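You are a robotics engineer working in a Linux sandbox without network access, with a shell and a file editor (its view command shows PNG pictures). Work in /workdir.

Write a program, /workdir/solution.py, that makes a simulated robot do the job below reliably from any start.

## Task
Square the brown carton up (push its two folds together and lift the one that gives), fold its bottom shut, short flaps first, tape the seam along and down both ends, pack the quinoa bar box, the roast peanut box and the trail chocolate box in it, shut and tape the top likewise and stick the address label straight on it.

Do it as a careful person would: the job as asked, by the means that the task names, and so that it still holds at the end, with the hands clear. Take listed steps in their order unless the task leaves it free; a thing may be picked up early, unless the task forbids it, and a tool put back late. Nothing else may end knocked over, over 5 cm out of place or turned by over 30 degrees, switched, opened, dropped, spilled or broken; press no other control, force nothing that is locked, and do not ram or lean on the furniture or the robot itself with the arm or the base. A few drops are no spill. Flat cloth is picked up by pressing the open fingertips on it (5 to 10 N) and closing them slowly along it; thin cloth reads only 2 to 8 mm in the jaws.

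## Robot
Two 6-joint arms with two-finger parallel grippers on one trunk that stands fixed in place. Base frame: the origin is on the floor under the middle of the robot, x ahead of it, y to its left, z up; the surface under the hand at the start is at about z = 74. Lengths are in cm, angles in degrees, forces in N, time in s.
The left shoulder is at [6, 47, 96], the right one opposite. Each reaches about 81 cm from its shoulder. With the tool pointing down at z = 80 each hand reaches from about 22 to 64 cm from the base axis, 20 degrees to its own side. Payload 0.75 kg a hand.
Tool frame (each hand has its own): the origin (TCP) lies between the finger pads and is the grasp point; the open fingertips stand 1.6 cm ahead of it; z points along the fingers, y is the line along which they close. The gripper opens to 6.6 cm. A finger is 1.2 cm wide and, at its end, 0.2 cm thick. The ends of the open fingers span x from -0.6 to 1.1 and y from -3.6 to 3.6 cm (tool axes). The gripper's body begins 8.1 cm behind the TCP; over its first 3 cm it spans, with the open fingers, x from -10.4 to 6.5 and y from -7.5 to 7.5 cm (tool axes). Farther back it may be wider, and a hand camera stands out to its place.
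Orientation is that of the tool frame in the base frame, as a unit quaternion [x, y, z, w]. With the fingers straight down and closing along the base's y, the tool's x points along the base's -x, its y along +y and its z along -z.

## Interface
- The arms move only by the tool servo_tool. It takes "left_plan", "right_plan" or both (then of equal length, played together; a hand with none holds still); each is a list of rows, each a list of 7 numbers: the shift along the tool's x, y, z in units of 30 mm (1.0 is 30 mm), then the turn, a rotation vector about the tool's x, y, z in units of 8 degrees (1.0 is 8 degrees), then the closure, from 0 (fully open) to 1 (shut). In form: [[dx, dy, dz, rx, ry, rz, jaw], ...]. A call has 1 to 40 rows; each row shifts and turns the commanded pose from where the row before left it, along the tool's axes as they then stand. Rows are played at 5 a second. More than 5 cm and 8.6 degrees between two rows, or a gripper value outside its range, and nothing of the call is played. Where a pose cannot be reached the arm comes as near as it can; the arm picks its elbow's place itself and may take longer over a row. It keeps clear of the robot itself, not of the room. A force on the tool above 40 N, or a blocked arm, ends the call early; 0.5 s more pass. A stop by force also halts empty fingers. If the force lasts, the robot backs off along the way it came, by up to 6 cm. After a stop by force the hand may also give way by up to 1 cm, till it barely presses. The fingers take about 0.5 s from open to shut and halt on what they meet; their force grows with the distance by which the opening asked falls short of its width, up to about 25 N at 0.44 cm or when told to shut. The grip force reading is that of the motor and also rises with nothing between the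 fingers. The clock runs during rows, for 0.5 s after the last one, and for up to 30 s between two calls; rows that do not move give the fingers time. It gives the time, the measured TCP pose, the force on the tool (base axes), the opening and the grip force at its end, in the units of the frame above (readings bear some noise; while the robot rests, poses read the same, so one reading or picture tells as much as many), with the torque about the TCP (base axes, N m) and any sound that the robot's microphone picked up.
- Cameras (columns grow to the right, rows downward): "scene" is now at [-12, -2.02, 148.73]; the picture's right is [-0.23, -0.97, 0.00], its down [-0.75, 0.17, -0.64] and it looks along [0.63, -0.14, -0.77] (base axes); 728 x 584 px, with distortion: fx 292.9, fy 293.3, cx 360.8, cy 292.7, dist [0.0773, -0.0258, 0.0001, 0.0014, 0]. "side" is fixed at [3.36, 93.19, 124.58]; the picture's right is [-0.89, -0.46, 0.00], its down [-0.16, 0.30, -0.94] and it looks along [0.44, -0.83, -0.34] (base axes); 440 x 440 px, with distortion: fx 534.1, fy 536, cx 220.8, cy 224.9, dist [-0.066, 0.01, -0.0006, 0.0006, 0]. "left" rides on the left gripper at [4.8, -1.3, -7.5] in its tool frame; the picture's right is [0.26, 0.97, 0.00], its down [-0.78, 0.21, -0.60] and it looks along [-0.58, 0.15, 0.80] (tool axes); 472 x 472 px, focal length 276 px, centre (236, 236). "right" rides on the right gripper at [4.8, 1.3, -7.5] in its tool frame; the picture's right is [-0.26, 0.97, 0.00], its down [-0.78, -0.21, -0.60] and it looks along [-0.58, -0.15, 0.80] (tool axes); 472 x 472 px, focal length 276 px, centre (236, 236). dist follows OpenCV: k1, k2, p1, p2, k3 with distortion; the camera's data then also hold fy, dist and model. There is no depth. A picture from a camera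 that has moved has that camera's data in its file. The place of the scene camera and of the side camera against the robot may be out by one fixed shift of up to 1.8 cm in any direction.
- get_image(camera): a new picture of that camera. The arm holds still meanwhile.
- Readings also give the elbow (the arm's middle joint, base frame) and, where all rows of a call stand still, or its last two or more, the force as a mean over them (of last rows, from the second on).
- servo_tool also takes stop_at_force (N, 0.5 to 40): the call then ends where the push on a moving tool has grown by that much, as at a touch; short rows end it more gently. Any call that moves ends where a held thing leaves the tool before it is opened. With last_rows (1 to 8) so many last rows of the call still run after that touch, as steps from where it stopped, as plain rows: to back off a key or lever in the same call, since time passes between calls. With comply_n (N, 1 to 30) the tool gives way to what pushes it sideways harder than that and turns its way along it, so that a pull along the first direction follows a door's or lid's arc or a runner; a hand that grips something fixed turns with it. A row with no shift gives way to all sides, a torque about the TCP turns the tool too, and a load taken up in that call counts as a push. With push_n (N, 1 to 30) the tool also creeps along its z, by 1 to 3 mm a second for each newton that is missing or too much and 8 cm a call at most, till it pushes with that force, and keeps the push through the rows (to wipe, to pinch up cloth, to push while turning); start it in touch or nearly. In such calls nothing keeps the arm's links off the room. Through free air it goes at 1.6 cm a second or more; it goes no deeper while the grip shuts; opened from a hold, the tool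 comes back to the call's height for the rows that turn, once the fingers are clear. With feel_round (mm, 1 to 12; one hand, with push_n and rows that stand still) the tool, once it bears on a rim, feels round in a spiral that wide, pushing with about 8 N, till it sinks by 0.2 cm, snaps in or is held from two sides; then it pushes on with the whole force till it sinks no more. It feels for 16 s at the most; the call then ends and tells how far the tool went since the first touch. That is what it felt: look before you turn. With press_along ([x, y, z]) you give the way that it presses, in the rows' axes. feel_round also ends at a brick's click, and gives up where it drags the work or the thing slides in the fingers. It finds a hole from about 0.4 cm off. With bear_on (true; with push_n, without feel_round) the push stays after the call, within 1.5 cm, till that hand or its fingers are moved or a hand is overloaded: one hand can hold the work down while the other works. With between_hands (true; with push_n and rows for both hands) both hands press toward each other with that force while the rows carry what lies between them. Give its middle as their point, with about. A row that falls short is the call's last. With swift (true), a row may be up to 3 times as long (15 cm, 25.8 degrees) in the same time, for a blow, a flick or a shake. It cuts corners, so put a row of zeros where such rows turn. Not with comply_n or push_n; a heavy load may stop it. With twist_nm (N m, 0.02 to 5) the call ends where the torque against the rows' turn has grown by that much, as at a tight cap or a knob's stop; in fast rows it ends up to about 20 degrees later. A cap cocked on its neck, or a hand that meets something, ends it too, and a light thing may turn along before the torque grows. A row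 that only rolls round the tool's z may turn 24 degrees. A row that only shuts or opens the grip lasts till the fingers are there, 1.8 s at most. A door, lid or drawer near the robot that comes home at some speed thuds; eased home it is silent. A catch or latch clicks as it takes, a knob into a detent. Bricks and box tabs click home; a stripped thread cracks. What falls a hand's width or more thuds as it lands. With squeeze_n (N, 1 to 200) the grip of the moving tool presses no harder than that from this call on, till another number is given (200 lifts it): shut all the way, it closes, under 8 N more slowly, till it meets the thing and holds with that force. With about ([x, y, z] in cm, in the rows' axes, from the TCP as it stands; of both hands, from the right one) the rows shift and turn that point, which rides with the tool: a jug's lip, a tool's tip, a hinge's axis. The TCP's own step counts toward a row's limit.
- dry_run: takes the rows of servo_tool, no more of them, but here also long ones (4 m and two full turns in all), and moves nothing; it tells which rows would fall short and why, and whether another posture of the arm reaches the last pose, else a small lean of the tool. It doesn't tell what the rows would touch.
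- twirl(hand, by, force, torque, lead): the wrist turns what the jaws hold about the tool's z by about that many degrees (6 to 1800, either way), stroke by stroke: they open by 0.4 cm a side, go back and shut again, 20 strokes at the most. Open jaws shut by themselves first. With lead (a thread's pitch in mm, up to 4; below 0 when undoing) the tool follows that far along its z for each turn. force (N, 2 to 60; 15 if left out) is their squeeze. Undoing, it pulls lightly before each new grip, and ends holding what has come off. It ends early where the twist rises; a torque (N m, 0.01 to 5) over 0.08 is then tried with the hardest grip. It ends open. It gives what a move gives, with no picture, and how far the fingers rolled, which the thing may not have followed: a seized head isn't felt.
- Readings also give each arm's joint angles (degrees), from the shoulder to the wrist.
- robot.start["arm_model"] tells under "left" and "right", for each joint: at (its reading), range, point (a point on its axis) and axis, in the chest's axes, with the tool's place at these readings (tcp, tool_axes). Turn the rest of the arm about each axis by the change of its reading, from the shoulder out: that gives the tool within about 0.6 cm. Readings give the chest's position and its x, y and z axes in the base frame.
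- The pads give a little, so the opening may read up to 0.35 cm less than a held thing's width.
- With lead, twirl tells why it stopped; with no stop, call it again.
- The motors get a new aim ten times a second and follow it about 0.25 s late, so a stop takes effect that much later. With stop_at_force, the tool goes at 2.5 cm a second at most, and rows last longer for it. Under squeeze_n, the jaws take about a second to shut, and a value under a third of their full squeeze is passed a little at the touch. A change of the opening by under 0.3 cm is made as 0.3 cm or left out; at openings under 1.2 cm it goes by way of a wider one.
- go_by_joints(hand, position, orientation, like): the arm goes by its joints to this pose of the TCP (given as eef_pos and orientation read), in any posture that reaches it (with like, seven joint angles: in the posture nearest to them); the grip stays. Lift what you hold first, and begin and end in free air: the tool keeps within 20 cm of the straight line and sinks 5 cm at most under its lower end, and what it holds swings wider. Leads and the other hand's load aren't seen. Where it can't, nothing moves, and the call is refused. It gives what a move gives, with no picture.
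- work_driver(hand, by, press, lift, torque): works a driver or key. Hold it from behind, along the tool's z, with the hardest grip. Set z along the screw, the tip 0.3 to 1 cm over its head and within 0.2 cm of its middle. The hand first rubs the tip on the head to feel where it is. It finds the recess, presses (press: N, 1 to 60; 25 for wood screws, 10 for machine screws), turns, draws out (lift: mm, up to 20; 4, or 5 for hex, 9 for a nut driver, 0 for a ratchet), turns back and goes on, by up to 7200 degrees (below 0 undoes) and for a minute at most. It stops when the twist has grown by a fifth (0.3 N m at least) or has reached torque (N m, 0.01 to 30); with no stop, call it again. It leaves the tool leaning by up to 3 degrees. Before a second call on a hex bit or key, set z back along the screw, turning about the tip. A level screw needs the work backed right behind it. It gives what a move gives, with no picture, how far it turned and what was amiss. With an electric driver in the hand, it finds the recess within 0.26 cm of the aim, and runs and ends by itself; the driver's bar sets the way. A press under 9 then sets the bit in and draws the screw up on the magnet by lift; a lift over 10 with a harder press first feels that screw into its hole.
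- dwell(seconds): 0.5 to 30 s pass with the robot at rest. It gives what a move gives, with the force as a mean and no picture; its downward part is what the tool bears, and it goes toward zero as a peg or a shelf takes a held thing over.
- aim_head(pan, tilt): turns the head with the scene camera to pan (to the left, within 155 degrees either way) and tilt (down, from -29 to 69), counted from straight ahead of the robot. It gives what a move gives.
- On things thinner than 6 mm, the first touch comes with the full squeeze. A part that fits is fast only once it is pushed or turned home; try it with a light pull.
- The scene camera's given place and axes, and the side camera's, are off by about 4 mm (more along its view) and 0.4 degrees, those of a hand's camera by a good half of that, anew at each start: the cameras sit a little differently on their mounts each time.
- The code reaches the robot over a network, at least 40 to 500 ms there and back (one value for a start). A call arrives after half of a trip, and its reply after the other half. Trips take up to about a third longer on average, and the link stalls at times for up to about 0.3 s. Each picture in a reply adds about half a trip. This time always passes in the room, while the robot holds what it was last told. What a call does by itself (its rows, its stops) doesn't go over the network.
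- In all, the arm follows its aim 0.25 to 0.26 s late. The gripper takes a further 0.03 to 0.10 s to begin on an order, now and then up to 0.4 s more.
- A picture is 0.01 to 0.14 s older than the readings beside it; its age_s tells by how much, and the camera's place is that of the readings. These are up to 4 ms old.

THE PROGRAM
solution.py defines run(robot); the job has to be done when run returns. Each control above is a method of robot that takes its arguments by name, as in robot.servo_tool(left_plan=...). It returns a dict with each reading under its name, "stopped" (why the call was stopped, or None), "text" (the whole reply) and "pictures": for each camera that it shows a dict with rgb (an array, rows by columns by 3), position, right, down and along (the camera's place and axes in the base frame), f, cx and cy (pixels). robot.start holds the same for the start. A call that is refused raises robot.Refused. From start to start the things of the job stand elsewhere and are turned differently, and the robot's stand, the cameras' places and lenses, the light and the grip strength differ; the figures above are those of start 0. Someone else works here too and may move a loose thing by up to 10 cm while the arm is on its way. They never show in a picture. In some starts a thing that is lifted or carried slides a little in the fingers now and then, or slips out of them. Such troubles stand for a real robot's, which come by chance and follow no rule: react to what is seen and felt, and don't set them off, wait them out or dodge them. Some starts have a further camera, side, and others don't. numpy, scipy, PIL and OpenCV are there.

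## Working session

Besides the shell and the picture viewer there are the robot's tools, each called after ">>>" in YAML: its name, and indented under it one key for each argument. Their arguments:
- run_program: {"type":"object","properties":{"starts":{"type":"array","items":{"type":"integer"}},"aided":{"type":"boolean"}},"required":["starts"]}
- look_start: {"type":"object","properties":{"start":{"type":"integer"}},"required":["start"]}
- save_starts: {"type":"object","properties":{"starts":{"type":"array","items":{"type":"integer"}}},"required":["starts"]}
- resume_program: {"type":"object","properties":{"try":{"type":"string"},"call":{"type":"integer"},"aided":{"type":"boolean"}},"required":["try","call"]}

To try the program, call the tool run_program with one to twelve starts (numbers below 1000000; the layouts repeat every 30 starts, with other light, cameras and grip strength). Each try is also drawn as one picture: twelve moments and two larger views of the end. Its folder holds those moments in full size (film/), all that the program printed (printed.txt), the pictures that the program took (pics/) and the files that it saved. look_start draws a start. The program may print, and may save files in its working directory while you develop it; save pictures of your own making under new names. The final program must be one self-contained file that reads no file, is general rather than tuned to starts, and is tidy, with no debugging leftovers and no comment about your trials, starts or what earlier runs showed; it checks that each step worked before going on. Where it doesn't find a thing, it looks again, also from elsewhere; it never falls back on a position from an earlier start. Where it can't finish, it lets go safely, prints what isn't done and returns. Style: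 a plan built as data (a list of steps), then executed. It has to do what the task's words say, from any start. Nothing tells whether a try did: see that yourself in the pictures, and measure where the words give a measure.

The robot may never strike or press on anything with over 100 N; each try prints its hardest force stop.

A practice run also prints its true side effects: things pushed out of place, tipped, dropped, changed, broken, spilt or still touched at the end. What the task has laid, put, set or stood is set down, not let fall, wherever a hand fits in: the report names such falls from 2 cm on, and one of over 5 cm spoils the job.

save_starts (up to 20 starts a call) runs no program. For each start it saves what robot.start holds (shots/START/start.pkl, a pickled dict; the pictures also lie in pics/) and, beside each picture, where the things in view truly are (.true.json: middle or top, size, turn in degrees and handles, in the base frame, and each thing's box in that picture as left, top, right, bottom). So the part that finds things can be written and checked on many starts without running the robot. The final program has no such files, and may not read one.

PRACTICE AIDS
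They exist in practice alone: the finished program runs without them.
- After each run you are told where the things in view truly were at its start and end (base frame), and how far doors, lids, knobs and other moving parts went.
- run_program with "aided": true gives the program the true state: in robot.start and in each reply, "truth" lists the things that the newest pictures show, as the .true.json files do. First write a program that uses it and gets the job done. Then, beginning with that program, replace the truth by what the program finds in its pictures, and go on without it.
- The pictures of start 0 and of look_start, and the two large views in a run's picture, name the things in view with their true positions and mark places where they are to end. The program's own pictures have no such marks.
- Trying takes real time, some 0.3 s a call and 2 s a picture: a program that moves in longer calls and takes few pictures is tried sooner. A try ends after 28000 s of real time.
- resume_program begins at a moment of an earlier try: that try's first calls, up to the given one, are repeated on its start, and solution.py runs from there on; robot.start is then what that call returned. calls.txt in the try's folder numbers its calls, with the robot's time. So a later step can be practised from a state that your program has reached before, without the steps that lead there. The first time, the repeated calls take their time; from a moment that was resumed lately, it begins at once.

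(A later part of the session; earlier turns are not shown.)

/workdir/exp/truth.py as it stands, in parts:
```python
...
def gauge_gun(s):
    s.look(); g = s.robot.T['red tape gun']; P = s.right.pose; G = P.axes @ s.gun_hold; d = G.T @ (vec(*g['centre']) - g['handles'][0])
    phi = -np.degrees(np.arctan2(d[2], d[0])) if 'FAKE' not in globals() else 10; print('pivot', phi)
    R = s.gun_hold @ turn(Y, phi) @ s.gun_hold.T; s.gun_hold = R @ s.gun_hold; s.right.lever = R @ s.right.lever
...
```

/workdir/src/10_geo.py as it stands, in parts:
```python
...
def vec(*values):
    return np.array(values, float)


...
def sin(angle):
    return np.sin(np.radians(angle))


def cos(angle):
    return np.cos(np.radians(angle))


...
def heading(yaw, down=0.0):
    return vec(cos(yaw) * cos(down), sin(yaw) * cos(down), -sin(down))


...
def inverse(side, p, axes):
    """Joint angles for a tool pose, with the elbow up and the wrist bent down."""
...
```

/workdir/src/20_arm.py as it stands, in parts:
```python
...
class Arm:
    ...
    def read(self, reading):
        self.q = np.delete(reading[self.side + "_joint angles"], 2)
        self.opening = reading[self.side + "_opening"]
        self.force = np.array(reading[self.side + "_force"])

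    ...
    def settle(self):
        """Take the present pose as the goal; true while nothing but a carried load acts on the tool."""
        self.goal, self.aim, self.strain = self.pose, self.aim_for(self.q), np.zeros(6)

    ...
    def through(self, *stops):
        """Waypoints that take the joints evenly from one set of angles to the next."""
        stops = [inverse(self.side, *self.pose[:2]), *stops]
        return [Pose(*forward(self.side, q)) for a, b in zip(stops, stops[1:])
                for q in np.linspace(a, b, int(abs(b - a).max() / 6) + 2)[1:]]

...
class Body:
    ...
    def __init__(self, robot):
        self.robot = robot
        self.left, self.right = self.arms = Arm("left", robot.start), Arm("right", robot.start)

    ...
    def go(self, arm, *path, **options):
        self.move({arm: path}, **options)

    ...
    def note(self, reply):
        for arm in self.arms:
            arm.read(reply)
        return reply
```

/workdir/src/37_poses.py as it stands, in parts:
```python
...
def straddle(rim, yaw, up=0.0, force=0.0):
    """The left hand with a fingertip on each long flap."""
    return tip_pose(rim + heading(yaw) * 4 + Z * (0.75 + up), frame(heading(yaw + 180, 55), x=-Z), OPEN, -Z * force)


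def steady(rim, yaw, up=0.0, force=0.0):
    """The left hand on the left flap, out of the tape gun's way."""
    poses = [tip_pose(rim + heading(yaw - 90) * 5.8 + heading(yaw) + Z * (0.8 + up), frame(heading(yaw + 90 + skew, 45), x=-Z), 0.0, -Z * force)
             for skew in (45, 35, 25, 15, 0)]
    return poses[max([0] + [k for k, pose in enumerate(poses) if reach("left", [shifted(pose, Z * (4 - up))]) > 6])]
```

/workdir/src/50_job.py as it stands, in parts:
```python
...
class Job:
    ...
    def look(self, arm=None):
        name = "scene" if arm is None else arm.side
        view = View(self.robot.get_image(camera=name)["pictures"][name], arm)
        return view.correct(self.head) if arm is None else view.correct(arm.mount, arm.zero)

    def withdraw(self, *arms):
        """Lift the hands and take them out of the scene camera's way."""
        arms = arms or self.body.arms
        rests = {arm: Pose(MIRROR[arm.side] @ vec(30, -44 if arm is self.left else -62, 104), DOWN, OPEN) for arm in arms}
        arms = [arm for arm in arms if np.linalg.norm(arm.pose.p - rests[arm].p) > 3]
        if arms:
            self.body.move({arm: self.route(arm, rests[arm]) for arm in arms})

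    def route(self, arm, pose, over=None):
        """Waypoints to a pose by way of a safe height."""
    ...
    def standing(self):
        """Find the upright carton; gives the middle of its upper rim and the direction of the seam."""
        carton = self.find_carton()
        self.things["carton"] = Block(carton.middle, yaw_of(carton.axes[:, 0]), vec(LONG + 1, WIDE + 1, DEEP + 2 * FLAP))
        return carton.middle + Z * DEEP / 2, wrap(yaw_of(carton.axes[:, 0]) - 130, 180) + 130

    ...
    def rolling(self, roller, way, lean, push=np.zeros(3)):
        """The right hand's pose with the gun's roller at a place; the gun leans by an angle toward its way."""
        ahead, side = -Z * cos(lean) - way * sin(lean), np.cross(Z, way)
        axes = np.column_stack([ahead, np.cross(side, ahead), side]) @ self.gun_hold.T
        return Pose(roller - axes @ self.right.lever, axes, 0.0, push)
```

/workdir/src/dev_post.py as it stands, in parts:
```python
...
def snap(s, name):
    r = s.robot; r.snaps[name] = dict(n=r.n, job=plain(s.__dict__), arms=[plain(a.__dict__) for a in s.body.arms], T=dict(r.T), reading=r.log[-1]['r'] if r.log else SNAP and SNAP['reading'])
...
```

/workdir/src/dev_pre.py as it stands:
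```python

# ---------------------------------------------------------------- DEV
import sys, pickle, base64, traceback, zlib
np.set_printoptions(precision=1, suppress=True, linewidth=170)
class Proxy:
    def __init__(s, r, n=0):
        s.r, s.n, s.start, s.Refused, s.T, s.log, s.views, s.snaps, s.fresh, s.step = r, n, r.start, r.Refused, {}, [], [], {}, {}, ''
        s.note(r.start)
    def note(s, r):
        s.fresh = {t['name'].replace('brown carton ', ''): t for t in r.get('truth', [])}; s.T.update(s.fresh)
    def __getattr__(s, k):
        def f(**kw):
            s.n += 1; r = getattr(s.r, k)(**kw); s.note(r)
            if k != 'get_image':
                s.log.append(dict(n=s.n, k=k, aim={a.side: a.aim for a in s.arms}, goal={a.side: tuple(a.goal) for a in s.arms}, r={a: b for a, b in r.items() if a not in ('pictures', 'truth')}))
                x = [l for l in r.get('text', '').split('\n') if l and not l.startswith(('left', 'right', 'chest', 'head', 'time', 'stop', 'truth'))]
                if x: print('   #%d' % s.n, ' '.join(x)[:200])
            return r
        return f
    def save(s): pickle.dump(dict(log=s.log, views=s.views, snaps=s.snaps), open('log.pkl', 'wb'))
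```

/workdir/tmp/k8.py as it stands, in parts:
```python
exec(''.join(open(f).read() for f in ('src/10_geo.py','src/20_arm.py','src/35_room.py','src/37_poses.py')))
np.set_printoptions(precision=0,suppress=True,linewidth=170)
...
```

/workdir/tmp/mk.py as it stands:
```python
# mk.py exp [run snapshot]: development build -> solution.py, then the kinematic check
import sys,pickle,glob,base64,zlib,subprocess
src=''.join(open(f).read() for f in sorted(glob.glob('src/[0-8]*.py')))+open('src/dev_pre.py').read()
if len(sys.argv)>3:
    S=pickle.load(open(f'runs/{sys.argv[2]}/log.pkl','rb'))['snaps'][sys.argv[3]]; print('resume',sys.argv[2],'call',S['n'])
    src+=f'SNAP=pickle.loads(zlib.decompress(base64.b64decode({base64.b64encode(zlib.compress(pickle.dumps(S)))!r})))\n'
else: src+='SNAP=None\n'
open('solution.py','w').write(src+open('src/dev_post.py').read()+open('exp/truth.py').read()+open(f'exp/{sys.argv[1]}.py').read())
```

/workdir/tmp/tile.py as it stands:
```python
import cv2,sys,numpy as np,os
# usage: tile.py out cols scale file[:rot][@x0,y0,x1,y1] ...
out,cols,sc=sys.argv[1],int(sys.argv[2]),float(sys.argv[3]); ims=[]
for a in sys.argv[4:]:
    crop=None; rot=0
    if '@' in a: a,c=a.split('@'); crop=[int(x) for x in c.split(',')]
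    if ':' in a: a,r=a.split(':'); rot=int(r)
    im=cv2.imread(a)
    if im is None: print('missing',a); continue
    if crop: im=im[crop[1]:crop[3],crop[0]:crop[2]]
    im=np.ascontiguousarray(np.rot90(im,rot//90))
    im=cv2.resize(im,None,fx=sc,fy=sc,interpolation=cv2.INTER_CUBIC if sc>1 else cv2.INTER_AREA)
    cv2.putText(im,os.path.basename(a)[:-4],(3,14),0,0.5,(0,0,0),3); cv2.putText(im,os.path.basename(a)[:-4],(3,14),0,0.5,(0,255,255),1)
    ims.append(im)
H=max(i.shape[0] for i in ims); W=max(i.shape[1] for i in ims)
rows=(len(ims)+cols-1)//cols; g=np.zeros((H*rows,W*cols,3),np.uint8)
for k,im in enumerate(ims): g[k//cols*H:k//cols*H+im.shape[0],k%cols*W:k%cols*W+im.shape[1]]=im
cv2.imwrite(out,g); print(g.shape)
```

```bash
cd /workdir && python3 - <<'E'
p='src/20_arm.py'; s=open(p).read()
s=s.replace("""        self.robot = robot
        self.left""","""        self.robot, self.sounds = robot, []
        self.left""")
s=s.replace("""            arm.read(reply)
        return reply""","""            arm.read(reply)
        self.sounds.append(str(reply.get("heard") or ""))
        return reply""")
open(p,'w').write(s)
E
cat > exp/gs.py <<'E'
def gs(job, tag):
    job.look(None, tag); T = job.robot.T; c = T['brown carton']; g = T['red tape gun']; r = job.right; P = r.pose
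    G = P.axes @ job.gun_hold; d = G.T @ (vec(*g['centre']) - g['handles'][0]); h = ' '.join(x for x in job.body.sounds if x); job.body.sounds.clear()
    print('#%d' % job.robot.n, tag, c['centre'], c['yaw'], c['tilt'], [T[k]['now'] for k in T if k.split()[0] in ('front', 'back') and 'flap' in k and T[k]['now'] > 20], 'piv %.0f' % -np.degrees(np.arctan2(d[2], d[0])), 'lag', r.goal.p + r.goal.axes @ r.lever - P.p - P.axes @ r.lever, r.force.round(), 'L', job.left.lag, h[:60])
E
cat exp/gs.py > exp/g1.py; cat >> exp/g1.py <<'E'
def dev(job):
    body, left, right = job.body, job.left, job.right
    right.load = 3.0; right.settle()
    rim, yaw = job.standing(); t = heading(yaw); top = rim + Z * 0.3; R = 1.2; H = 11.35
    G = lambda s, z, lean, n=Z, f=0, d=0: job.rolling(top + t * s + Z * z, t, lean, -n * f + d * np.cross(np.cross(Z, t), n))
    def bend(s, a, lean, f, d=2): n = Z * cos(a) + t * sin(a); return G(s + R * sin(a), R * cos(a), lean, n, f, d)
    body.go(left, *job.route(left, straddle(rim, yaw, 6), 99))
    body.go(left, straddle(rim, yaw, 3.5, 4), straddle(rim, yaw, 0, 10), straddle(rim, yaw, 0, 17), step=0.7); gs(job, 'held')
    body.go(right, *right.through(inverse('right', *G(-H - R - 2.5, 3, -28)[:2]))); job.gauge_gun()
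    body.go(right, G(-H - R - 2, -5.5, -28), step=1.5); gs(job, 'over'); snap(job, 'over')
    body.go(right, G(-H - R, -5.5, -28), G(-H - R, -5.5, -28, -t, 3), step=0.5); gs(job, 'wall3')
    body.go(right, G(-H - R, -5.5, -28, -t, 5), step=0.5, free=False); gs(job, 'wall5')
    body.go(right, G(-H - R, -3, -28, -t, 5, 2), step=0.5, free=False); gs(job, 'wallmid')
    body.go(right, bend(-H, -90, -28, 5), step=0.5, free=False); gs(job, 'wallup')
    body.go(right, bend(-H, -60, -24, 4), bend(-H, -30, -16, 4), bend(-H, 0, -8, 5), G(-4, R, 5, Z, 8, 3), step=0.5, free=False); gs(job, 'top0')
    body.go(left, straddle(rim, yaw), straddle(rim, yaw, 3), steady(rim, yaw, 3), steady(rim, yaw), steady(rim, yaw, 0, 15), step=1.0, free=False); gs(job, 'aside'); snap(job, 'aside')
    body.go(right, G(4, R, 18, Z, 8, 3), step=0.8, free=False); gs(job, 'top1')
    body.go(right, bend(H, 0, 36, 7), step=0.7, swing=4, free=False); gs(job, 'edge'); snap(job, 'edge')
    body.go(right, bend(H, 30, 46, 6), bend(H, 60, 56, 5), bend(H, 90, 61, 5), G(H + R, -5.5, 61, t, 5, 2), step=0.5, swing=4, free=False); gs(job, 'down'); snap(job, 'down')
    for l in (50, 40, 30):
        body.go(right, G(H + R + max(0, 42 - l) * 0.05, -5.5, l, t, 4), step=0.7, swing=4, free=False); gs(job, 'l%d' % l)
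    body.go(right, G(H + R + 4, -5.5, 30), step=1, free=False); gs(job, 'off')
    body.go(right, G(H + R + 4, 6, 25), G(0, 6, 10), step=1, free=False)
    body.go(left, steady(rim, yaw), steady(rim, yaw, 4), free=False); job.withdraw(left); gs(job, 'end')
E
python3 tmp/mk.py g1 046_start3 end && python3 tmp/fake.py
```

```text
resume 046_start3 call 231
kinematics ok
```

>>> resume_program:
  try: "046_start3"
  call: 231
  aided: true

```text
start 3: the program ran to its end; ended at 563 s after 39 calls; force stops 0; side effects: parcel gun is still touched; picture: runs/047_start3/film.png
truly, at the start (base frame, cm): brown carton middle [51.4, -16.3, 74.2], turned -88.0 degrees; quinoa bar box middle [41.2, 2.2, 75.9], turned -38.0 degrees; brown carton inside top [46.9, -16.4, 81.8], turned -88.0 degrees; roast peanut box middle [41.7, 12.8, 76.0], turned -13.0 degrees; trail chocolate box middle [53.0, 5.4, 75.5], turned -83.0 degrees; address label middle [62.7, 4.5, 81.5], turned -84.0 degrees; brown carton back wall middle [51.9, -31.2, 75.1], turned to 178.0 degrees (shut 90.0, open 0.0); brown carton back bottom flap middle [43.0, -31.5, 75.1], turned to 0.0 degrees (shut 90.0, open 0.0); brown carton right bottom flap middle [43.5, -35.0, 74.4], turned to -0.0 degrees (shut 90.0, open 0.0); brown carton back top flap middle [60.7, -31.0, 75.1], turned to 0.0 degrees (shut 90.0, open 0.0); red tape gun middle [51.3, -49.6, 76.9], turned 15.0 degrees; brown carton front bottom flap middle [42.5, -16.5, 74.2], turned to 0.0 degrees (shut 90.0, open 0.0); brown carton left wall middle [51.3, -12.8, 74.8], turned to 2.0 degrees (shut 90.0, open 0.0); brown carton left bottom flap middle [42.8, -13.0, 74.8], turned to 0.0 degrees (shut 90.0, open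 0.0); brown carton front top flap middle [60.3, -16.0, 74.2], turned to 0.0 degrees (shut 90.0, open 0.0); brown carton left top flap middle [59.8, -12.5, 74.8], turned to 0.0 degrees (shut 90.0, open 0.0)
truly, at the end (base frame, cm): brown carton middle [36.0, -17.7, 86.6], turned -42.0 degrees; quinoa bar box middle [46.2, 27.0, 75.9], turned -90.0 degrees; brown carton inside top [41.2, -12.0, 91.1], turned -42.0 degrees; roast peanut box middle [36.9, 26.8, 76.0], turned -90.0 degrees; trail chocolate box middle [56.0, 27.2, 75.5], turned -90.0 degrees; address label middle [62.7, 4.5, 81.5], turned -84.0 degrees; red tape gun middle [43.2, -13.5, 112.6], turned -43.0 degrees; brown carton back bottom flap middle [44.3, -9.5, 91.7], turned to 90.3 degrees (shut 90.0, open 0.0); brown carton front bottom flap middle [38.6, -14.8, 91.7], turned to 90.3 degrees (shut 90.0, open 0.0); brown carton left bottom flap middle [35.9, -7.4, 91.3], turned to 90.0 degrees (shut 90.0, open 0.0); brown carton right bottom flap middle [47.0, -17.0, 91.3], turned to 90.0 degrees (shut 90.0, open 0.0); brown carton back wall middle [46.8, -6.7, 86.6], turned to 92.5 degrees (shut 90.0, open 0.0); brown carton left wall middle [33.2, -4.7, 86.6], turned to 87.5 degrees (shut 90.0, open 0.0); brown carton right wall middle [49.7, -19.7, 86.6], turned to 87.5 degrees (shut 90.0, open 0.0); brown carton back top flap middle [46.8, -6.7, 77.8], turned to 0.5 degrees (shut 90.0, open 0.0); brown carton front top flap middle [36.1, -17.6, 77.8], turned to 1.7 degrees (shut 90.0, open 0.0)
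truly, parts that move: brown carton back wall turns from 90 (shut) to 0 (open) degrees: 178 at the start, 92.1 to 178 on the way, 92.5 at the end; brown carton back bottom flap turns from 90 (shut) to 0 (open) degrees: 0 at the start, 0 to 90.3 on the way, 90.3 at the end; brown carton right bottom flap turns from 90 (shut) to 0 (open) degrees: -0 at the start, -0 to 90.1 on the way, 90 at the end; brown carton back top flap turns from 90 (shut) to 0 (open) degrees: 0 at the start, -1 to 2.7 on the way, 0.5 at the end; brown carton front bottom flap turns from 90 (shut) to 0 (open) degrees: 0 at the start, -1.3 to 90.3 on the way, 90.3 at the end; brown carton left wall turns from 90 (shut) to 0 (open) degrees: 2 at the start, 2 to 87.9 on the way, 87.5 at the end; brown carton left bottom flap turns from 90 (shut) to 0 (open) degrees: 0 at the start, 0 to 90.4 on the way, 90 at the end; brown carton front top flap turns from 90 (shut) to 0 (open) degrees: 0 at the start, 0 to 4.1 on the way, 1.7 at the end
#235 held [35.9, -17.8, 86.6] -42.0 90 [90.3, 90.3] piv 10 lag [ 0.  -0.1 -0.2] [ 0.  1. -7.] L [-0.   0.2 -0. ] 
pivot 9.905669487532085
#239 over [35.9, -17.8, 86.6] -42.0 90 [90.3, 90.3] piv 1 lag [0.1 0.1 0. ] [-0.  0. -3.] L [-0.   0.2 -0. ] 
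#241 wall3 [35.9, -17.8, 86.6] -42.0 90 [90.3, 90.3] piv 0 lag [-0.2  0.2  0.6] [10. -2. -3.] L [-0.   0.2 -0. ] 
#243 wall5 [35.9, -17.8, 86.6] -42.0 90 [90.3, 90.3] piv 0 lag [-0.1  0.2  0.6] [ 9. -2. -4.] L [-0.   0.2 -0. ] 
#245 wallmid [35.9, -17.8, 86.6] -42.0 90 [90.3, 90.3] piv 0 lag [-0.1  0.1  0.4] [ 5. -3. -7.] L [-0.   0.2 -0. ] 
#247 wallup [35.9, -17.8, 86.6] -42.0 90 [90.3, 90.3] piv 1 lag [-0.1 -0.1  0.3] [ 5. -2. -6.] L [-0.   0.2 -0. ] 
   #248 heard: rip, rip, snap, rip
#250 top0 [35.9, -17.8, 86.6] -42.0 90 [90.3, 90.3] piv 0 lag [ 0.9 -1.1  0.1] [3. 2. 4.] L [-0.   0.2 -0. ] rip, rip, snap, rip
#252 aside [36.0, -17.8, 86.6] -42.0 90 [90.3, 90.3] piv 0 lag [ 1.  -1.2  0.1] [3. 3. 3.] L [-0.4  0.2 -0.2] 
   #253 heard: rip, rip
#254 top1 [36.0, -17.7, 86.6] -42.0 90 [90.3, 90.3] piv -0 lag [ 0.4 -0.8  0. ] [-0. -4.  2.] L [-0.4  0.2 -0.2] rip, rip
   #255 heard: rip, rip
#256 edge [36.0, -17.7, 86.6] -42.0 90 [90.3, 90.3] piv -1 lag [ 1.4 -0.8  1.3] [-0. -5. -6.] L [-0.4  0.2 -0.2] rip, rip
#258 down [36.0, -17.7, 86.6] -42.0 90 [90.3, 90.3] piv -0 lag [-0.5  0.1  0.4] [-2.  2. -3.] L [-0.4  0.2 -0.2] 
#260 l50 [36.0, -17.7, 86.6] -42.0 90 [90.3, 90.3] piv 0 lag [-0.6  0.1  0.4] [-1.  9. -4.] L [-0.4  0.2 -0.2] 
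#262 l40 [36.0, -17.7, 86.6] -42.0 90 [90.3, 90.3] piv -0 lag [-0.6  0.1  0.3] [-1.  9. -4.] L [-0.4  0.2 -0.2] 
#264 l30 [36.0, -17.7, 86.6] -42.0 90 [90.3, 90.3] piv -0 lag [-0.6 -0.1 -0.1] [-1.  7. -2.] L [-0.4  0.2 -0.2] 
#266 off [36.0, -17.7, 86.6] -42.0 90 [90.3, 90.3] piv 0 lag [ 0.1 -0.3 -0.1] [-1. -5. -6.] L [-0.4  0.2 -0.2] 
   #267 heard: snap
#270 end [36.0, -17.7, 86.6] -42.0 90 [90.3, 90.3] piv -1 lag [-0.2 -0.3 -0. ] [ 2.  3. -3.] L [-0.1 -0.1 -0.3] snap
end at call 270
```

```bash
cd /workdir && R=runs/047_start3; C=@240,200,500,400; python3 tmp/tile.py tmp/a.png 3 2 $R/243swall5.png$C $R/247swallup.png$C $R/250stop0.png$C $R/256sedge.png$C $R/258sdown.png$C $R/270send.png$C; ls $R/film $R/pics | tr '\n' ' ' | cut -c1-600; cat shots/3/pics/*.json | grep -c side
```

```text
(800, 1560, 3)
runs/047_start3/film: 00_404s.png 01_460s.png 02_488s.png 03_496s.png 04_504s.png 05_507s.png 06_520s.png 07_530s.png 08_541s.png 09_545s.png 10_548s.png 11_563s.png  runs/047_start3/pics: 276_scene.json 276_scene.png 277_scene.json 277_scene.png 280_scene.json 280_scene.png 282_scene.json 282_scene.png 284_scene.json 284_scene.png 286_scene.json 286_scene.png 288_scene.json 288_scene.png 290_scene.json 290_scene.png 292_scene.json 292_scene.png 295_scene.json 295_scene.png 297_scene.json 297_scene.png 299_scene.json 299_scene.png 301_scene.json 301_scene.png 303_scene.json 303_scene.png 305_s
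1
```

View /workdir/tmp/a.png

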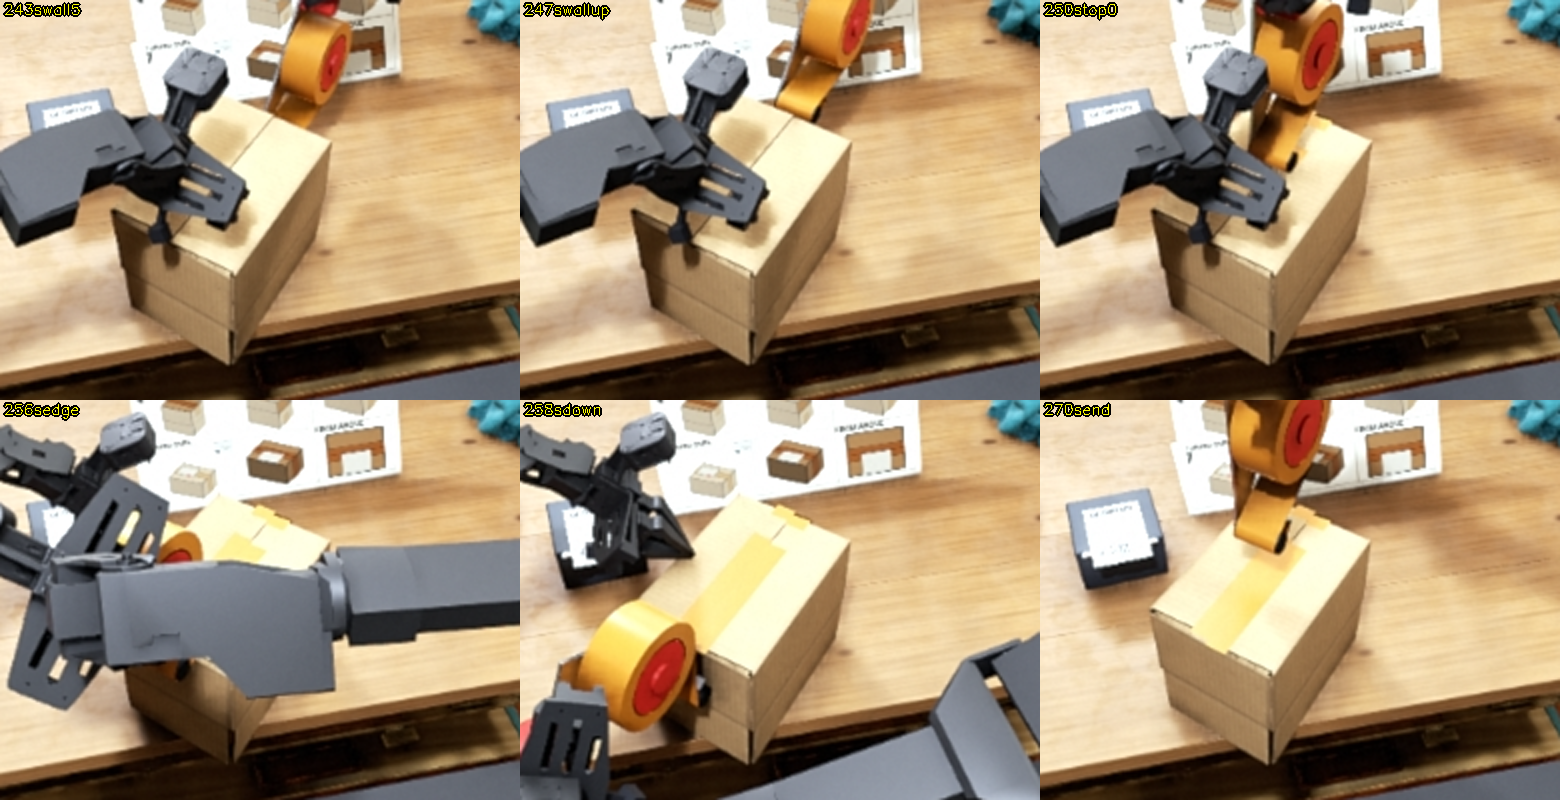

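```bash
cd /workdir && cat exp/gs.py > exp/g2.py; cat >> exp/g2.py <<'E'
def dev(job):
    body, left, right = job.body, job.left, job.right
    rim, yaw = job.standing(); t = heading(yaw); top = rim + Z * 0.3; R = 1.2; H = 11.35
    G = lambda s, z, lean, n=Z, f=0, d=0: job.rolling(top + t * s + Z * z, t, lean, -n * f + d * np.cross(np.cross(Z, t), n))
    def bend(s, a, lean, f, d=2): n = Z * cos(a) + t * sin(a); return G(s + R * sin(a), R * cos(a), lean, n, f, d)
    def go(tag, *p):
        body.go(right, *p, step=0.5, swing=4, free=False); P = right.pose; r = P.p + P.axes @ right.lever - top
        h = ' '.join(x for x in body.sounds if x); body.sounds.clear(); print(tag, vec(r @ t, r @ np.cross(Z, t), r[2]), h)
    body.go(left, straddle(rim, yaw, 0, 24), free=False)
    go('w0', G(-H - R, -6, -28), G(-H - R, -6, -28, -t, 9))
    for z in (-4, -2, 0): go('w%d' % z, G(-H - R, z, -28, -t, 9, 2))
    gs(job, 'wall')
    for a, l in ((-60, -24), (-30, -16), (0, -8)): go('c%d' % a, bend(-H, a, l, 8))
    for s, l in ((-10, -4), (-8, 0), (-6, 4), (-4, 8)): go('t%d' % s, G(s, R, l, Z, 9, 3))
    body.go(left, straddle(rim, yaw), straddle(rim, yaw, 3), steady(rim, yaw, 3), steady(rim, yaw), steady(rim, yaw, 0, 22), step=1.0, free=False); gs(job, 'aside'); snap(job, 'aside')
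    go('t4', G(4, R, 20, Z, 9, 3)); go('t9', G(9, R, 36, Z, 9, 3))
    for a, l in ((0, 44), (30, 52), (60, 58), (90, 62)): go('c%d' % a, bend(H, a, l, 9))
    for z in (-2, -4, -6): go('n%d' % z, G(H + R, z, 62, t, 9, 2))
    gs(job, 'down'); snap(job, 'down')
    for l in (50, 40, 30): go('l%d' % l, G(H + R + max(0, 42 - l) * 0.05, -6, l, t, 7))
    go('off', G(H + R + 4, -5.5, 30))
    body.go(right, G(H + R + 4, 6, 25), G(0, 12, 10), step=1, free=False)
    body.go(left, steady(rim, yaw), steady(rim, yaw, 4), free=False); job.withdraw(left); gs(job, 'end')
E
sed -i "s/if x: print('   #%d'/x = [l for l in x if not l.startswith('heard')]\n                if x: print('   #%d'/" src/dev_pre.py
python3 tmp/mk.py g2 047_start3 over && python3 tmp/fake.py
```

```text
resume 047_start3 call 239
kinematics ok
```

>>> resume_program:
  try: "047_start3"
  call: 239
  aided: true

```text
start 3: the program ran to its end; ended at 577 s after 34 calls; force stops 0; side effects: parcel gun is still touched; picture: runs/048_start3/film.png
truly, at the start (base frame, cm): brown carton middle [51.4, -16.3, 74.2], turned -88.0 degrees; quinoa bar box middle [41.2, 2.2, 75.9], turned -38.0 degrees; brown carton inside top [46.9, -16.4, 81.8], turned -88.0 degrees; roast peanut box middle [41.7, 12.8, 76.0], turned -13.0 degrees; trail chocolate box middle [53.0, 5.4, 75.5], turned -83.0 degrees; address label middle [62.7, 4.5, 81.5], turned -84.0 degrees; brown carton back wall middle [51.9, -31.2, 75.1], turned to 178.0 degrees (shut 90.0, open 0.0); brown carton back bottom flap middle [43.0, -31.5, 75.1], turned to 0.0 degrees (shut 90.0, open 0.0); brown carton right bottom flap middle [43.5, -35.0, 74.4], turned to -0.0 degrees (shut 90.0, open 0.0); brown carton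 back top flap middle [60.7, -31.0, 75.1], turned to 0.0 degrees (shut 90.0, open 0.0); red tape gun middle [51.3, -49.6, 76.9], turned 15.0 degrees; brown carton front bottom flap middle [42.5, -16.5, 74.2], turned to 0.0 degrees (shut 90.0, open 0.0); brown carton left wall middle [51.3, -12.8, 74.8], turned to 2.0 degrees (shut 90.0, open 0.0); brown carton left bottom flap middle [42.8, -13.0, 74.8], turned to 0.0 degrees (shut 90.0, open 0.0); brown carton front top flap middle [60.3, -16.0, 74.2], turned to 0.0 degrees (shut 90.0, open 0.0); brown carton left top flap middle [59.8, -12.5, 74.8], turned to 0.0 degrees (shut 90.0, open 0.0)
truly, at the end (base frame, cm): brown carton middle [36.1, -17.6, 86.6], turned -42.0 degrees; quinoa bar box middle [46.2, 27.0, 75.9], turned -90.0 degrees; brown carton inside top [41.2, -11.9, 91.1], turned -42.0 degrees; roast peanut box middle [36.9, 26.8, 76.0], turned -90.0 degrees; trail chocolate box middle [56.0, 27.2, 75.5], turned -90.0 degrees; address label middle [62.7, 4.5, 81.5], turned -84.0 degrees; red tape gun middle [42.9, -13.5, 118.7], turned -40.0 degrees; brown carton back bottom flap middle [44.3, -9.5, 91.7], turned to 90.3 degrees (shut 90.0, open 0.0); brown carton front bottom flap middle [38.6, -14.8, 91.7], turned to 90.2 degrees (shut 90.0, open 0.0); brown carton left bottom flap middle [35.9, -7.3, 91.3], turned to 90.1 degrees (shut 90.0, open 0.0); brown carton right bottom flap middle [47.0, -17.0, 91.3], turned to 90.1 degrees (shut 90.0, open 0.0); brown carton back wall middle [46.9, -6.7, 86.6], turned to 92.6 degrees (shut 90.0, open 0.0); brown carton left wall middle [33.2, -4.6, 86.6], turned to 87.4 degrees (shut 90.0, open 0.0); brown carton right wall middle [49.8, -19.7, 86.6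], turned to 87.4 degrees (shut 90.0, open 0.0)
truly, parts that move: brown carton back wall turns from 90 (shut) to 0 (open) degrees: 178 at the start, 92.4 to 178 on the way, 92.6 at the end; brown carton back bottom flap turns from 90 (shut) to 0 (open) degrees: 0 at the start, 0 to 90.3 on the way, 90.3 at the end; brown carton right bottom flap turns from 90 (shut) to 0 (open) degrees: -0 at the start, -0 to 90.1 on the way, 90.1 at the end; brown carton back top flap turns from 90 (shut) to 0 (open) degrees: 0 at the start, -0.5 to 0.9 on the way, 0.9 at the end; brown carton front bottom flap turns from 90 (shut) to 0 (open) degrees: 0 at the start, 0 to 90.3 on the way, 90.2 at the end; brown carton left wall turns from 90 (shut) to 0 (open) degrees: 2 at the start, 2 to 87.6 on the way, 87.4 at the end; brown carton left bottom flap turns from 90 (shut) to 0 (open) degrees: 0 at the start, 0 to 90.2 on the way, 90.1 at the end; brown carton front top flap turns from 90 (shut) to 0 (open) degrees: 0 at the start, 0 to 3 on the way, 2.9 at the end
w0 [-11.4   0.   -6.6] 
w-4 [-11.3  -0.3  -4.3] 
w-2 [-11.3  -0.3  -2.3] rip
w0 [-11.3  -0.4  -0.2] rip
#246 wall [35.9, -17.8, 86.6] -42.0 90 [90.3, 90.3] piv 0 lag [ 0.6 -1.2  0.2] [ 4. -3. -7.] L [-0.2  0.  -0. ] 
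c-60 [-11.3  -0.2  -0.2] 
c-30 [-11.1   0.1  -0.3] 
c0 [-11.3   0.6  -0.5] 
t-10 [-11.3   0.9  -0.7] 
t-8 [-10.9   1.1  -0.7] 
t-6 [-10.6   1.5  -0.7] 
t-4 [-2.3 -0.3  1. ] rip
#255 aside [35.9, -17.8, 86.6] -42.0 90 [90.3, 90.3] piv 1 lag [ 1.2 -1.3  0.2] [4. 3. 3.] L [-0.3  0.3 -0.1] 
t4 [ 4.7 -0.3  1.1] rip, rip, rip
t9 [ 9.8 -0.1  1. ] rip, rip, rip
c0 [13.2  0.3 -0.5] 
c30 [12.   0.1 -0.5] 
c60 [11.9 -0.2 -0.7] 
c90 [11.4 -0.4 -0.5] rip
n-2 [11.3 -0.4 -2.3] rip
n-4 [11.3 -0.4 -4.3] 
n-6 [11.3 -0.4 -6.3] 
#265 down [36.1, -17.6, 86.6] -42.0 90 [90.3, 90.3] piv -1 lag [-1.2  0.6  0.3] [-2.  3. -2.] L [-0.2  0.3 -0.1] 
l50 [11.1 -0.4 -6.3] 
l40 [11.4 -0.5 -5.9] 
l30 [12.4 -0.6 -5.7] 
off [16.9 -0.3 -5.3] 
#273 end [36.1, -17.6, 86.6] -42.0 90 [90.3, 90.2] piv 1 lag [ 0.  -0.2 -0.2] [-4. -4. -8.] L [ 0.3  0.2 -0.4] snap
end at call 273
```

```bash
cd /workdir && R=runs/048_start3; C=@260,220,460,400; python3 tmp/tile.py tmp/a.png 3 2.6 $R/255saside.png$C $R/265sdown.png$C $R/273send.png$C; python3 - <<'E'
import cv2,glob
im=cv2.imread('/workdir/runs/048_start3/film.png'); print(im.shape)
E
ls pics | tail -5; ls runs/005_start3 | head -20
```

```text
(468, 1560, 3)
(1000, 1280, 3)
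c11.png
c5.png
calls.txt
film
film.png
g0.png
g1.png
g11.png
g2.png
g3.png
l0.png
l1.png
l10.png
l11.png
l2.png
l3.png
l4.png
l5.png
l6.png
l7.png
```

View /workdir/tmp/a.png

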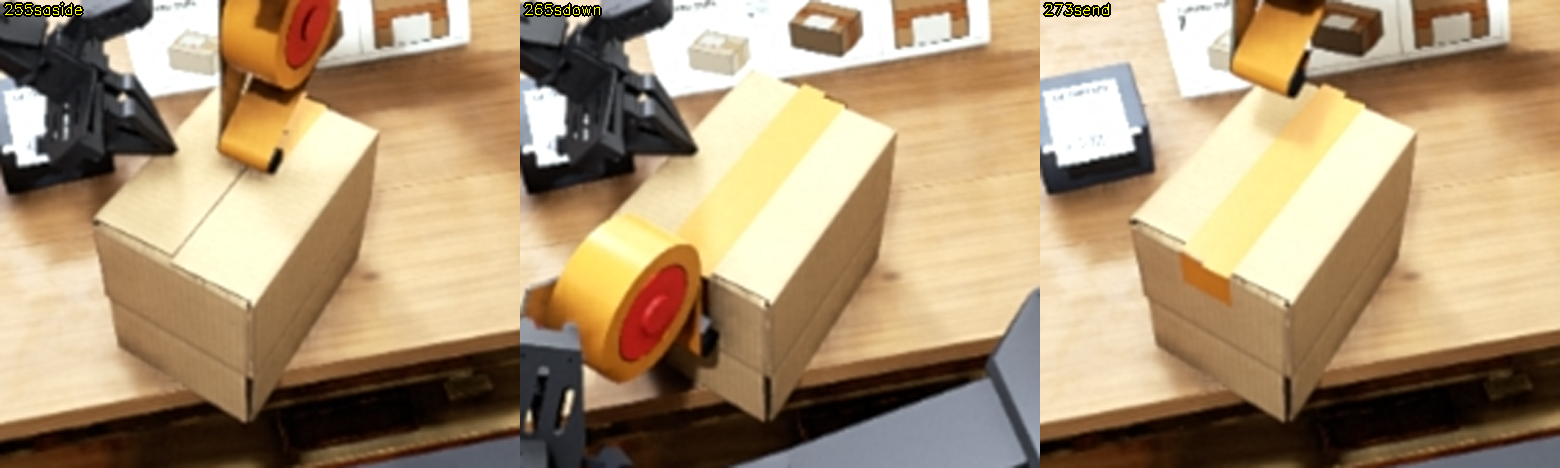

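```bash
cd /workdir && cat exp/gs.py > exp/g3.py; cat >> exp/g3.py <<'E'
def dev(job):
    body, left, right = job.body, job.left, job.right
    rim, yaw = job.carton.middle + Z * 5, 138; t = heading(yaw); top = rim + Z * 0.3; R = 1.2; H = 11.35
    G = lambda s, z, lean, n=Z, f=0, d=0: job.rolling(top + t * s + Z * z, t, lean, -n * f + d * np.cross(np.cross(Z, t), n))
    def go(tag, *p):
        body.go(right, *p, step=0.4, swing=4, free=False); P = right.pose; r = P.p + P.axes @ right.lever - top
        h = ' '.join(x for x in body.sounds if x); body.sounds.clear(); print(tag, vec(r @ t, r @ np.cross(Z, t), r[2]), h)
    for z in (-4, -2, -3, -4, -5, -6, -7): go('n%d' % z, G(H + R, z, 62, t, 13, 0))
    gs(job, 'down')
    go('up', G(H + R, -3.5, 62, t, 10, 0))
    for l in (50, 40, 32, 24): go('l%d' % l, G(H + R + max(0, 42 - l) * 0.05, -3.5, l, t, 9))
    go('off', G(H + R + 4, -3.5, 30))
    body.go(right, G(H + R + 4, 6, 25), G(0, 14, 10), step=1, free=False)
    body.go(left, steady(rim, yaw), steady(rim, yaw, 4), free=False); job.withdraw(left); gs(job, 'end')
E
python3 tmp/mk.py g3 048_start3 down && python3 tmp/fake.py; ls runs/022_start3 | head -30 | tr '\n' ' '
```

```text
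resume 048_start3 call 265
kinematics ok
003s.png 005l.png 006r.png 008l.png 009r.png 011l.png 012r.png 014l.png 015r.png 017l.png 018r.png 020l.png 021r.png 023l.png 024r.png 026l.png 027r.png 029s.png 031l.png 040s.png 042l.png 051s.png 057s.png 059l.png 068s.png 075s.png 082s.png 089s.png 096s.png calls.txt 
```

>>> resume_program:
  try: "048_start3"
  call: 265
  aided: true

```text
start 3: the program ran to its end; ended at 593 s after 18 calls; force stops 0; side effects: parcel gun is still touched; picture: runs/049_start3/film.png
truly, at the start (base frame, cm): brown carton middle [51.4, -16.3, 74.2], turned -88.0 degrees; quinoa bar box middle [41.2, 2.2, 75.9], turned -38.0 degrees; brown carton inside top [46.9, -16.4, 81.8], turned -88.0 degrees; roast peanut box middle [41.7, 12.8, 76.0], turned -13.0 degrees; trail chocolate box middle [53.0, 5.4, 75.5], turned -83.0 degrees; address label middle [62.7, 4.5, 81.5], turned -84.0 degrees; brown carton back wall middle [51.9, -31.2, 75.1], turned to 178.0 degrees (shut 90.0, open 0.0); brown carton back bottom flap middle [43.0, -31.5, 75.1], turned to 0.0 degrees (shut 90.0, open 0.0); brown carton right bottom flap middle [43.5, -35.0, 74.4], turned to -0.0 degrees (shut 90.0, open 0.0); brown carton back top flap middle [60.7, -31.0, 75.1], turned to 0.0 degrees (shut 90.0, open 0.0); red tape gun middle [51.3, -49.6, 76.9], turned 15.0 degrees; brown carton front bottom flap middle [42.5, -16.5, 74.2], turned to 0.0 degrees (shut 90.0, open 0.0); brown carton left wall middle [51.3, -12.8, 74.8], turned to 2.0 degrees (shut 90.0, open 0.0); brown carton left bottom flap middle [42.8, -13.0, 74.8], turned to 0.0 degrees (shut 90.0, open 0.0); brown carton front top flap middle [60.3, -16.0, 74.2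], turned to 0.0 degrees (shut 90.0, open 0.0); brown carton left top flap middle [59.8, -12.5, 74.8], turned to 0.0 degrees (shut 90.0, open 0.0)
truly, at the end (base frame, cm): brown carton middle [36.1, -17.6, 86.6], turned -42.0 degrees; quinoa bar box middle [46.2, 27.0, 75.9], turned -90.0 degrees; brown carton inside top [41.2, -11.9, 91.1], turned -42.0 degrees; roast peanut box middle [36.9, 26.8, 76.0], turned -90.0 degrees; trail chocolate box middle [56.0, 27.2, 75.5], turned -90.0 degrees; address label middle [62.7, 4.5, 81.5], turned -84.0 degrees; red tape gun middle [42.9, -13.6, 120.4], turned -39.0 degrees; brown carton back bottom flap middle [44.3, -9.5, 91.7], turned to 90.3 degrees (shut 90.0, open 0.0); brown carton front bottom flap middle [38.6, -14.8, 91.7], turned to 90.2 degrees (shut 90.0, open 0.0); brown carton left bottom flap middle [35.9, -7.3, 91.3], turned to 90.1 degrees (shut 90.0, open 0.0); brown carton right bottom flap middle [47.0, -17.0, 91.3], turned to 90.0 degrees (shut 90.0, open 0.0); brown carton back wall middle [46.9, -6.7, 86.6], turned to 92.6 degrees (shut 90.0, open 0.0); brown carton left wall middle [33.2, -4.6, 86.6], turned to 87.4 degrees (shut 90.0, open 0.0); brown carton right wall middle [49.8, -19.7, 86.6], turned to 87.4 degrees (shut 90.0, open 0.0)
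truly, parts that move: brown carton back wall turns from 90 (shut) to 0 (open) degrees: 178 at the start, 92.5 to 178 on the way, 92.6 at the end; brown carton back bottom flap turns from 90 (shut) to 0 (open) degrees: 0 at the start, 0 to 90.3 on the way, 90.3 at the end; brown carton right bottom flap turns from 90 (shut) to 0 (open) degrees: -0 at the start, -0 to 90.1 on the way, 90 at the end; brown carton back top flap turns from 90 (shut) to 0 (open) degrees: 0 at the start, -0.5 to 0.9 on the way, 0.9 at the end; brown carton front bottom flap turns from 90 (shut) to 0 (open) degrees: 0 at the start, 0 to 90.3 on the way, 90.2 at the end; brown carton left wall turns from 90 (shut) to 0 (open) degrees: 2 at the start, 2 to 87.4 on the way, 87.4 at the end; brown carton left bottom flap turns from 90 (shut) to 0 (open) degrees: 0 at the start, 0 to 90.2 on the way, 90.1 at the end; brown carton front top flap turns from 90 (shut) to 0 (open) degrees: 0 at the start, 0 to 3 on the way, 2.9 at the end
n-4 [10.6 -0.5 -4.7] 
n-2 [10.6 -0.5 -2.7] rip
n-3 [10.6 -0.6 -3. ] 
n-4 [10.6 -0.6 -4.1] 
n-5 [10.6 -0.7 -5. ] 
n-6 [10.6 -0.7 -6. ] 
n-7 [10.5 -0.7 -7.1] 
#273 down [36.1, -17.6, 86.6] -42.0 90 [90.3, 90.3] piv -1 lag [-1.9  0.9  0.1] [-4.  3. -2.] L [-0.2  0.3 -0.1] 
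up [10.6 -0.4 -3.9] 
l50 [10.3 -0.4 -3.8] 
l40 [10.6 -0.4 -3.7] snap
l32 [10.7 -0.4 -3.7] 
l24 [11.  -0.5 -3.6] 
off [17.  -0.2 -3.2] 
#283 end [36.1, -17.6, 86.6] -42.0 90 [90.3, 90.2] piv 1 lag [-0.  -0.2 -0.1] [-4. -5. -9.] L [ 0.1 -0.  -0.2] 
end at call 283
```

```bash
cd /workdir && R=runs/049_start3; python3 tmp/tile.py tmp/a.png 1 4 $R/283send.png@270,240,440,390;  python3 tmp/tile.py tmp/b.png 4 0.55 runs/022_start3/0{05l,06r,08l,09r,11l,12r,14l,15r,17l,18r,20l,21r,23l,24r,26l,27r}.png
```

```text
(600, 680, 3)
(1040, 1040, 3)
```

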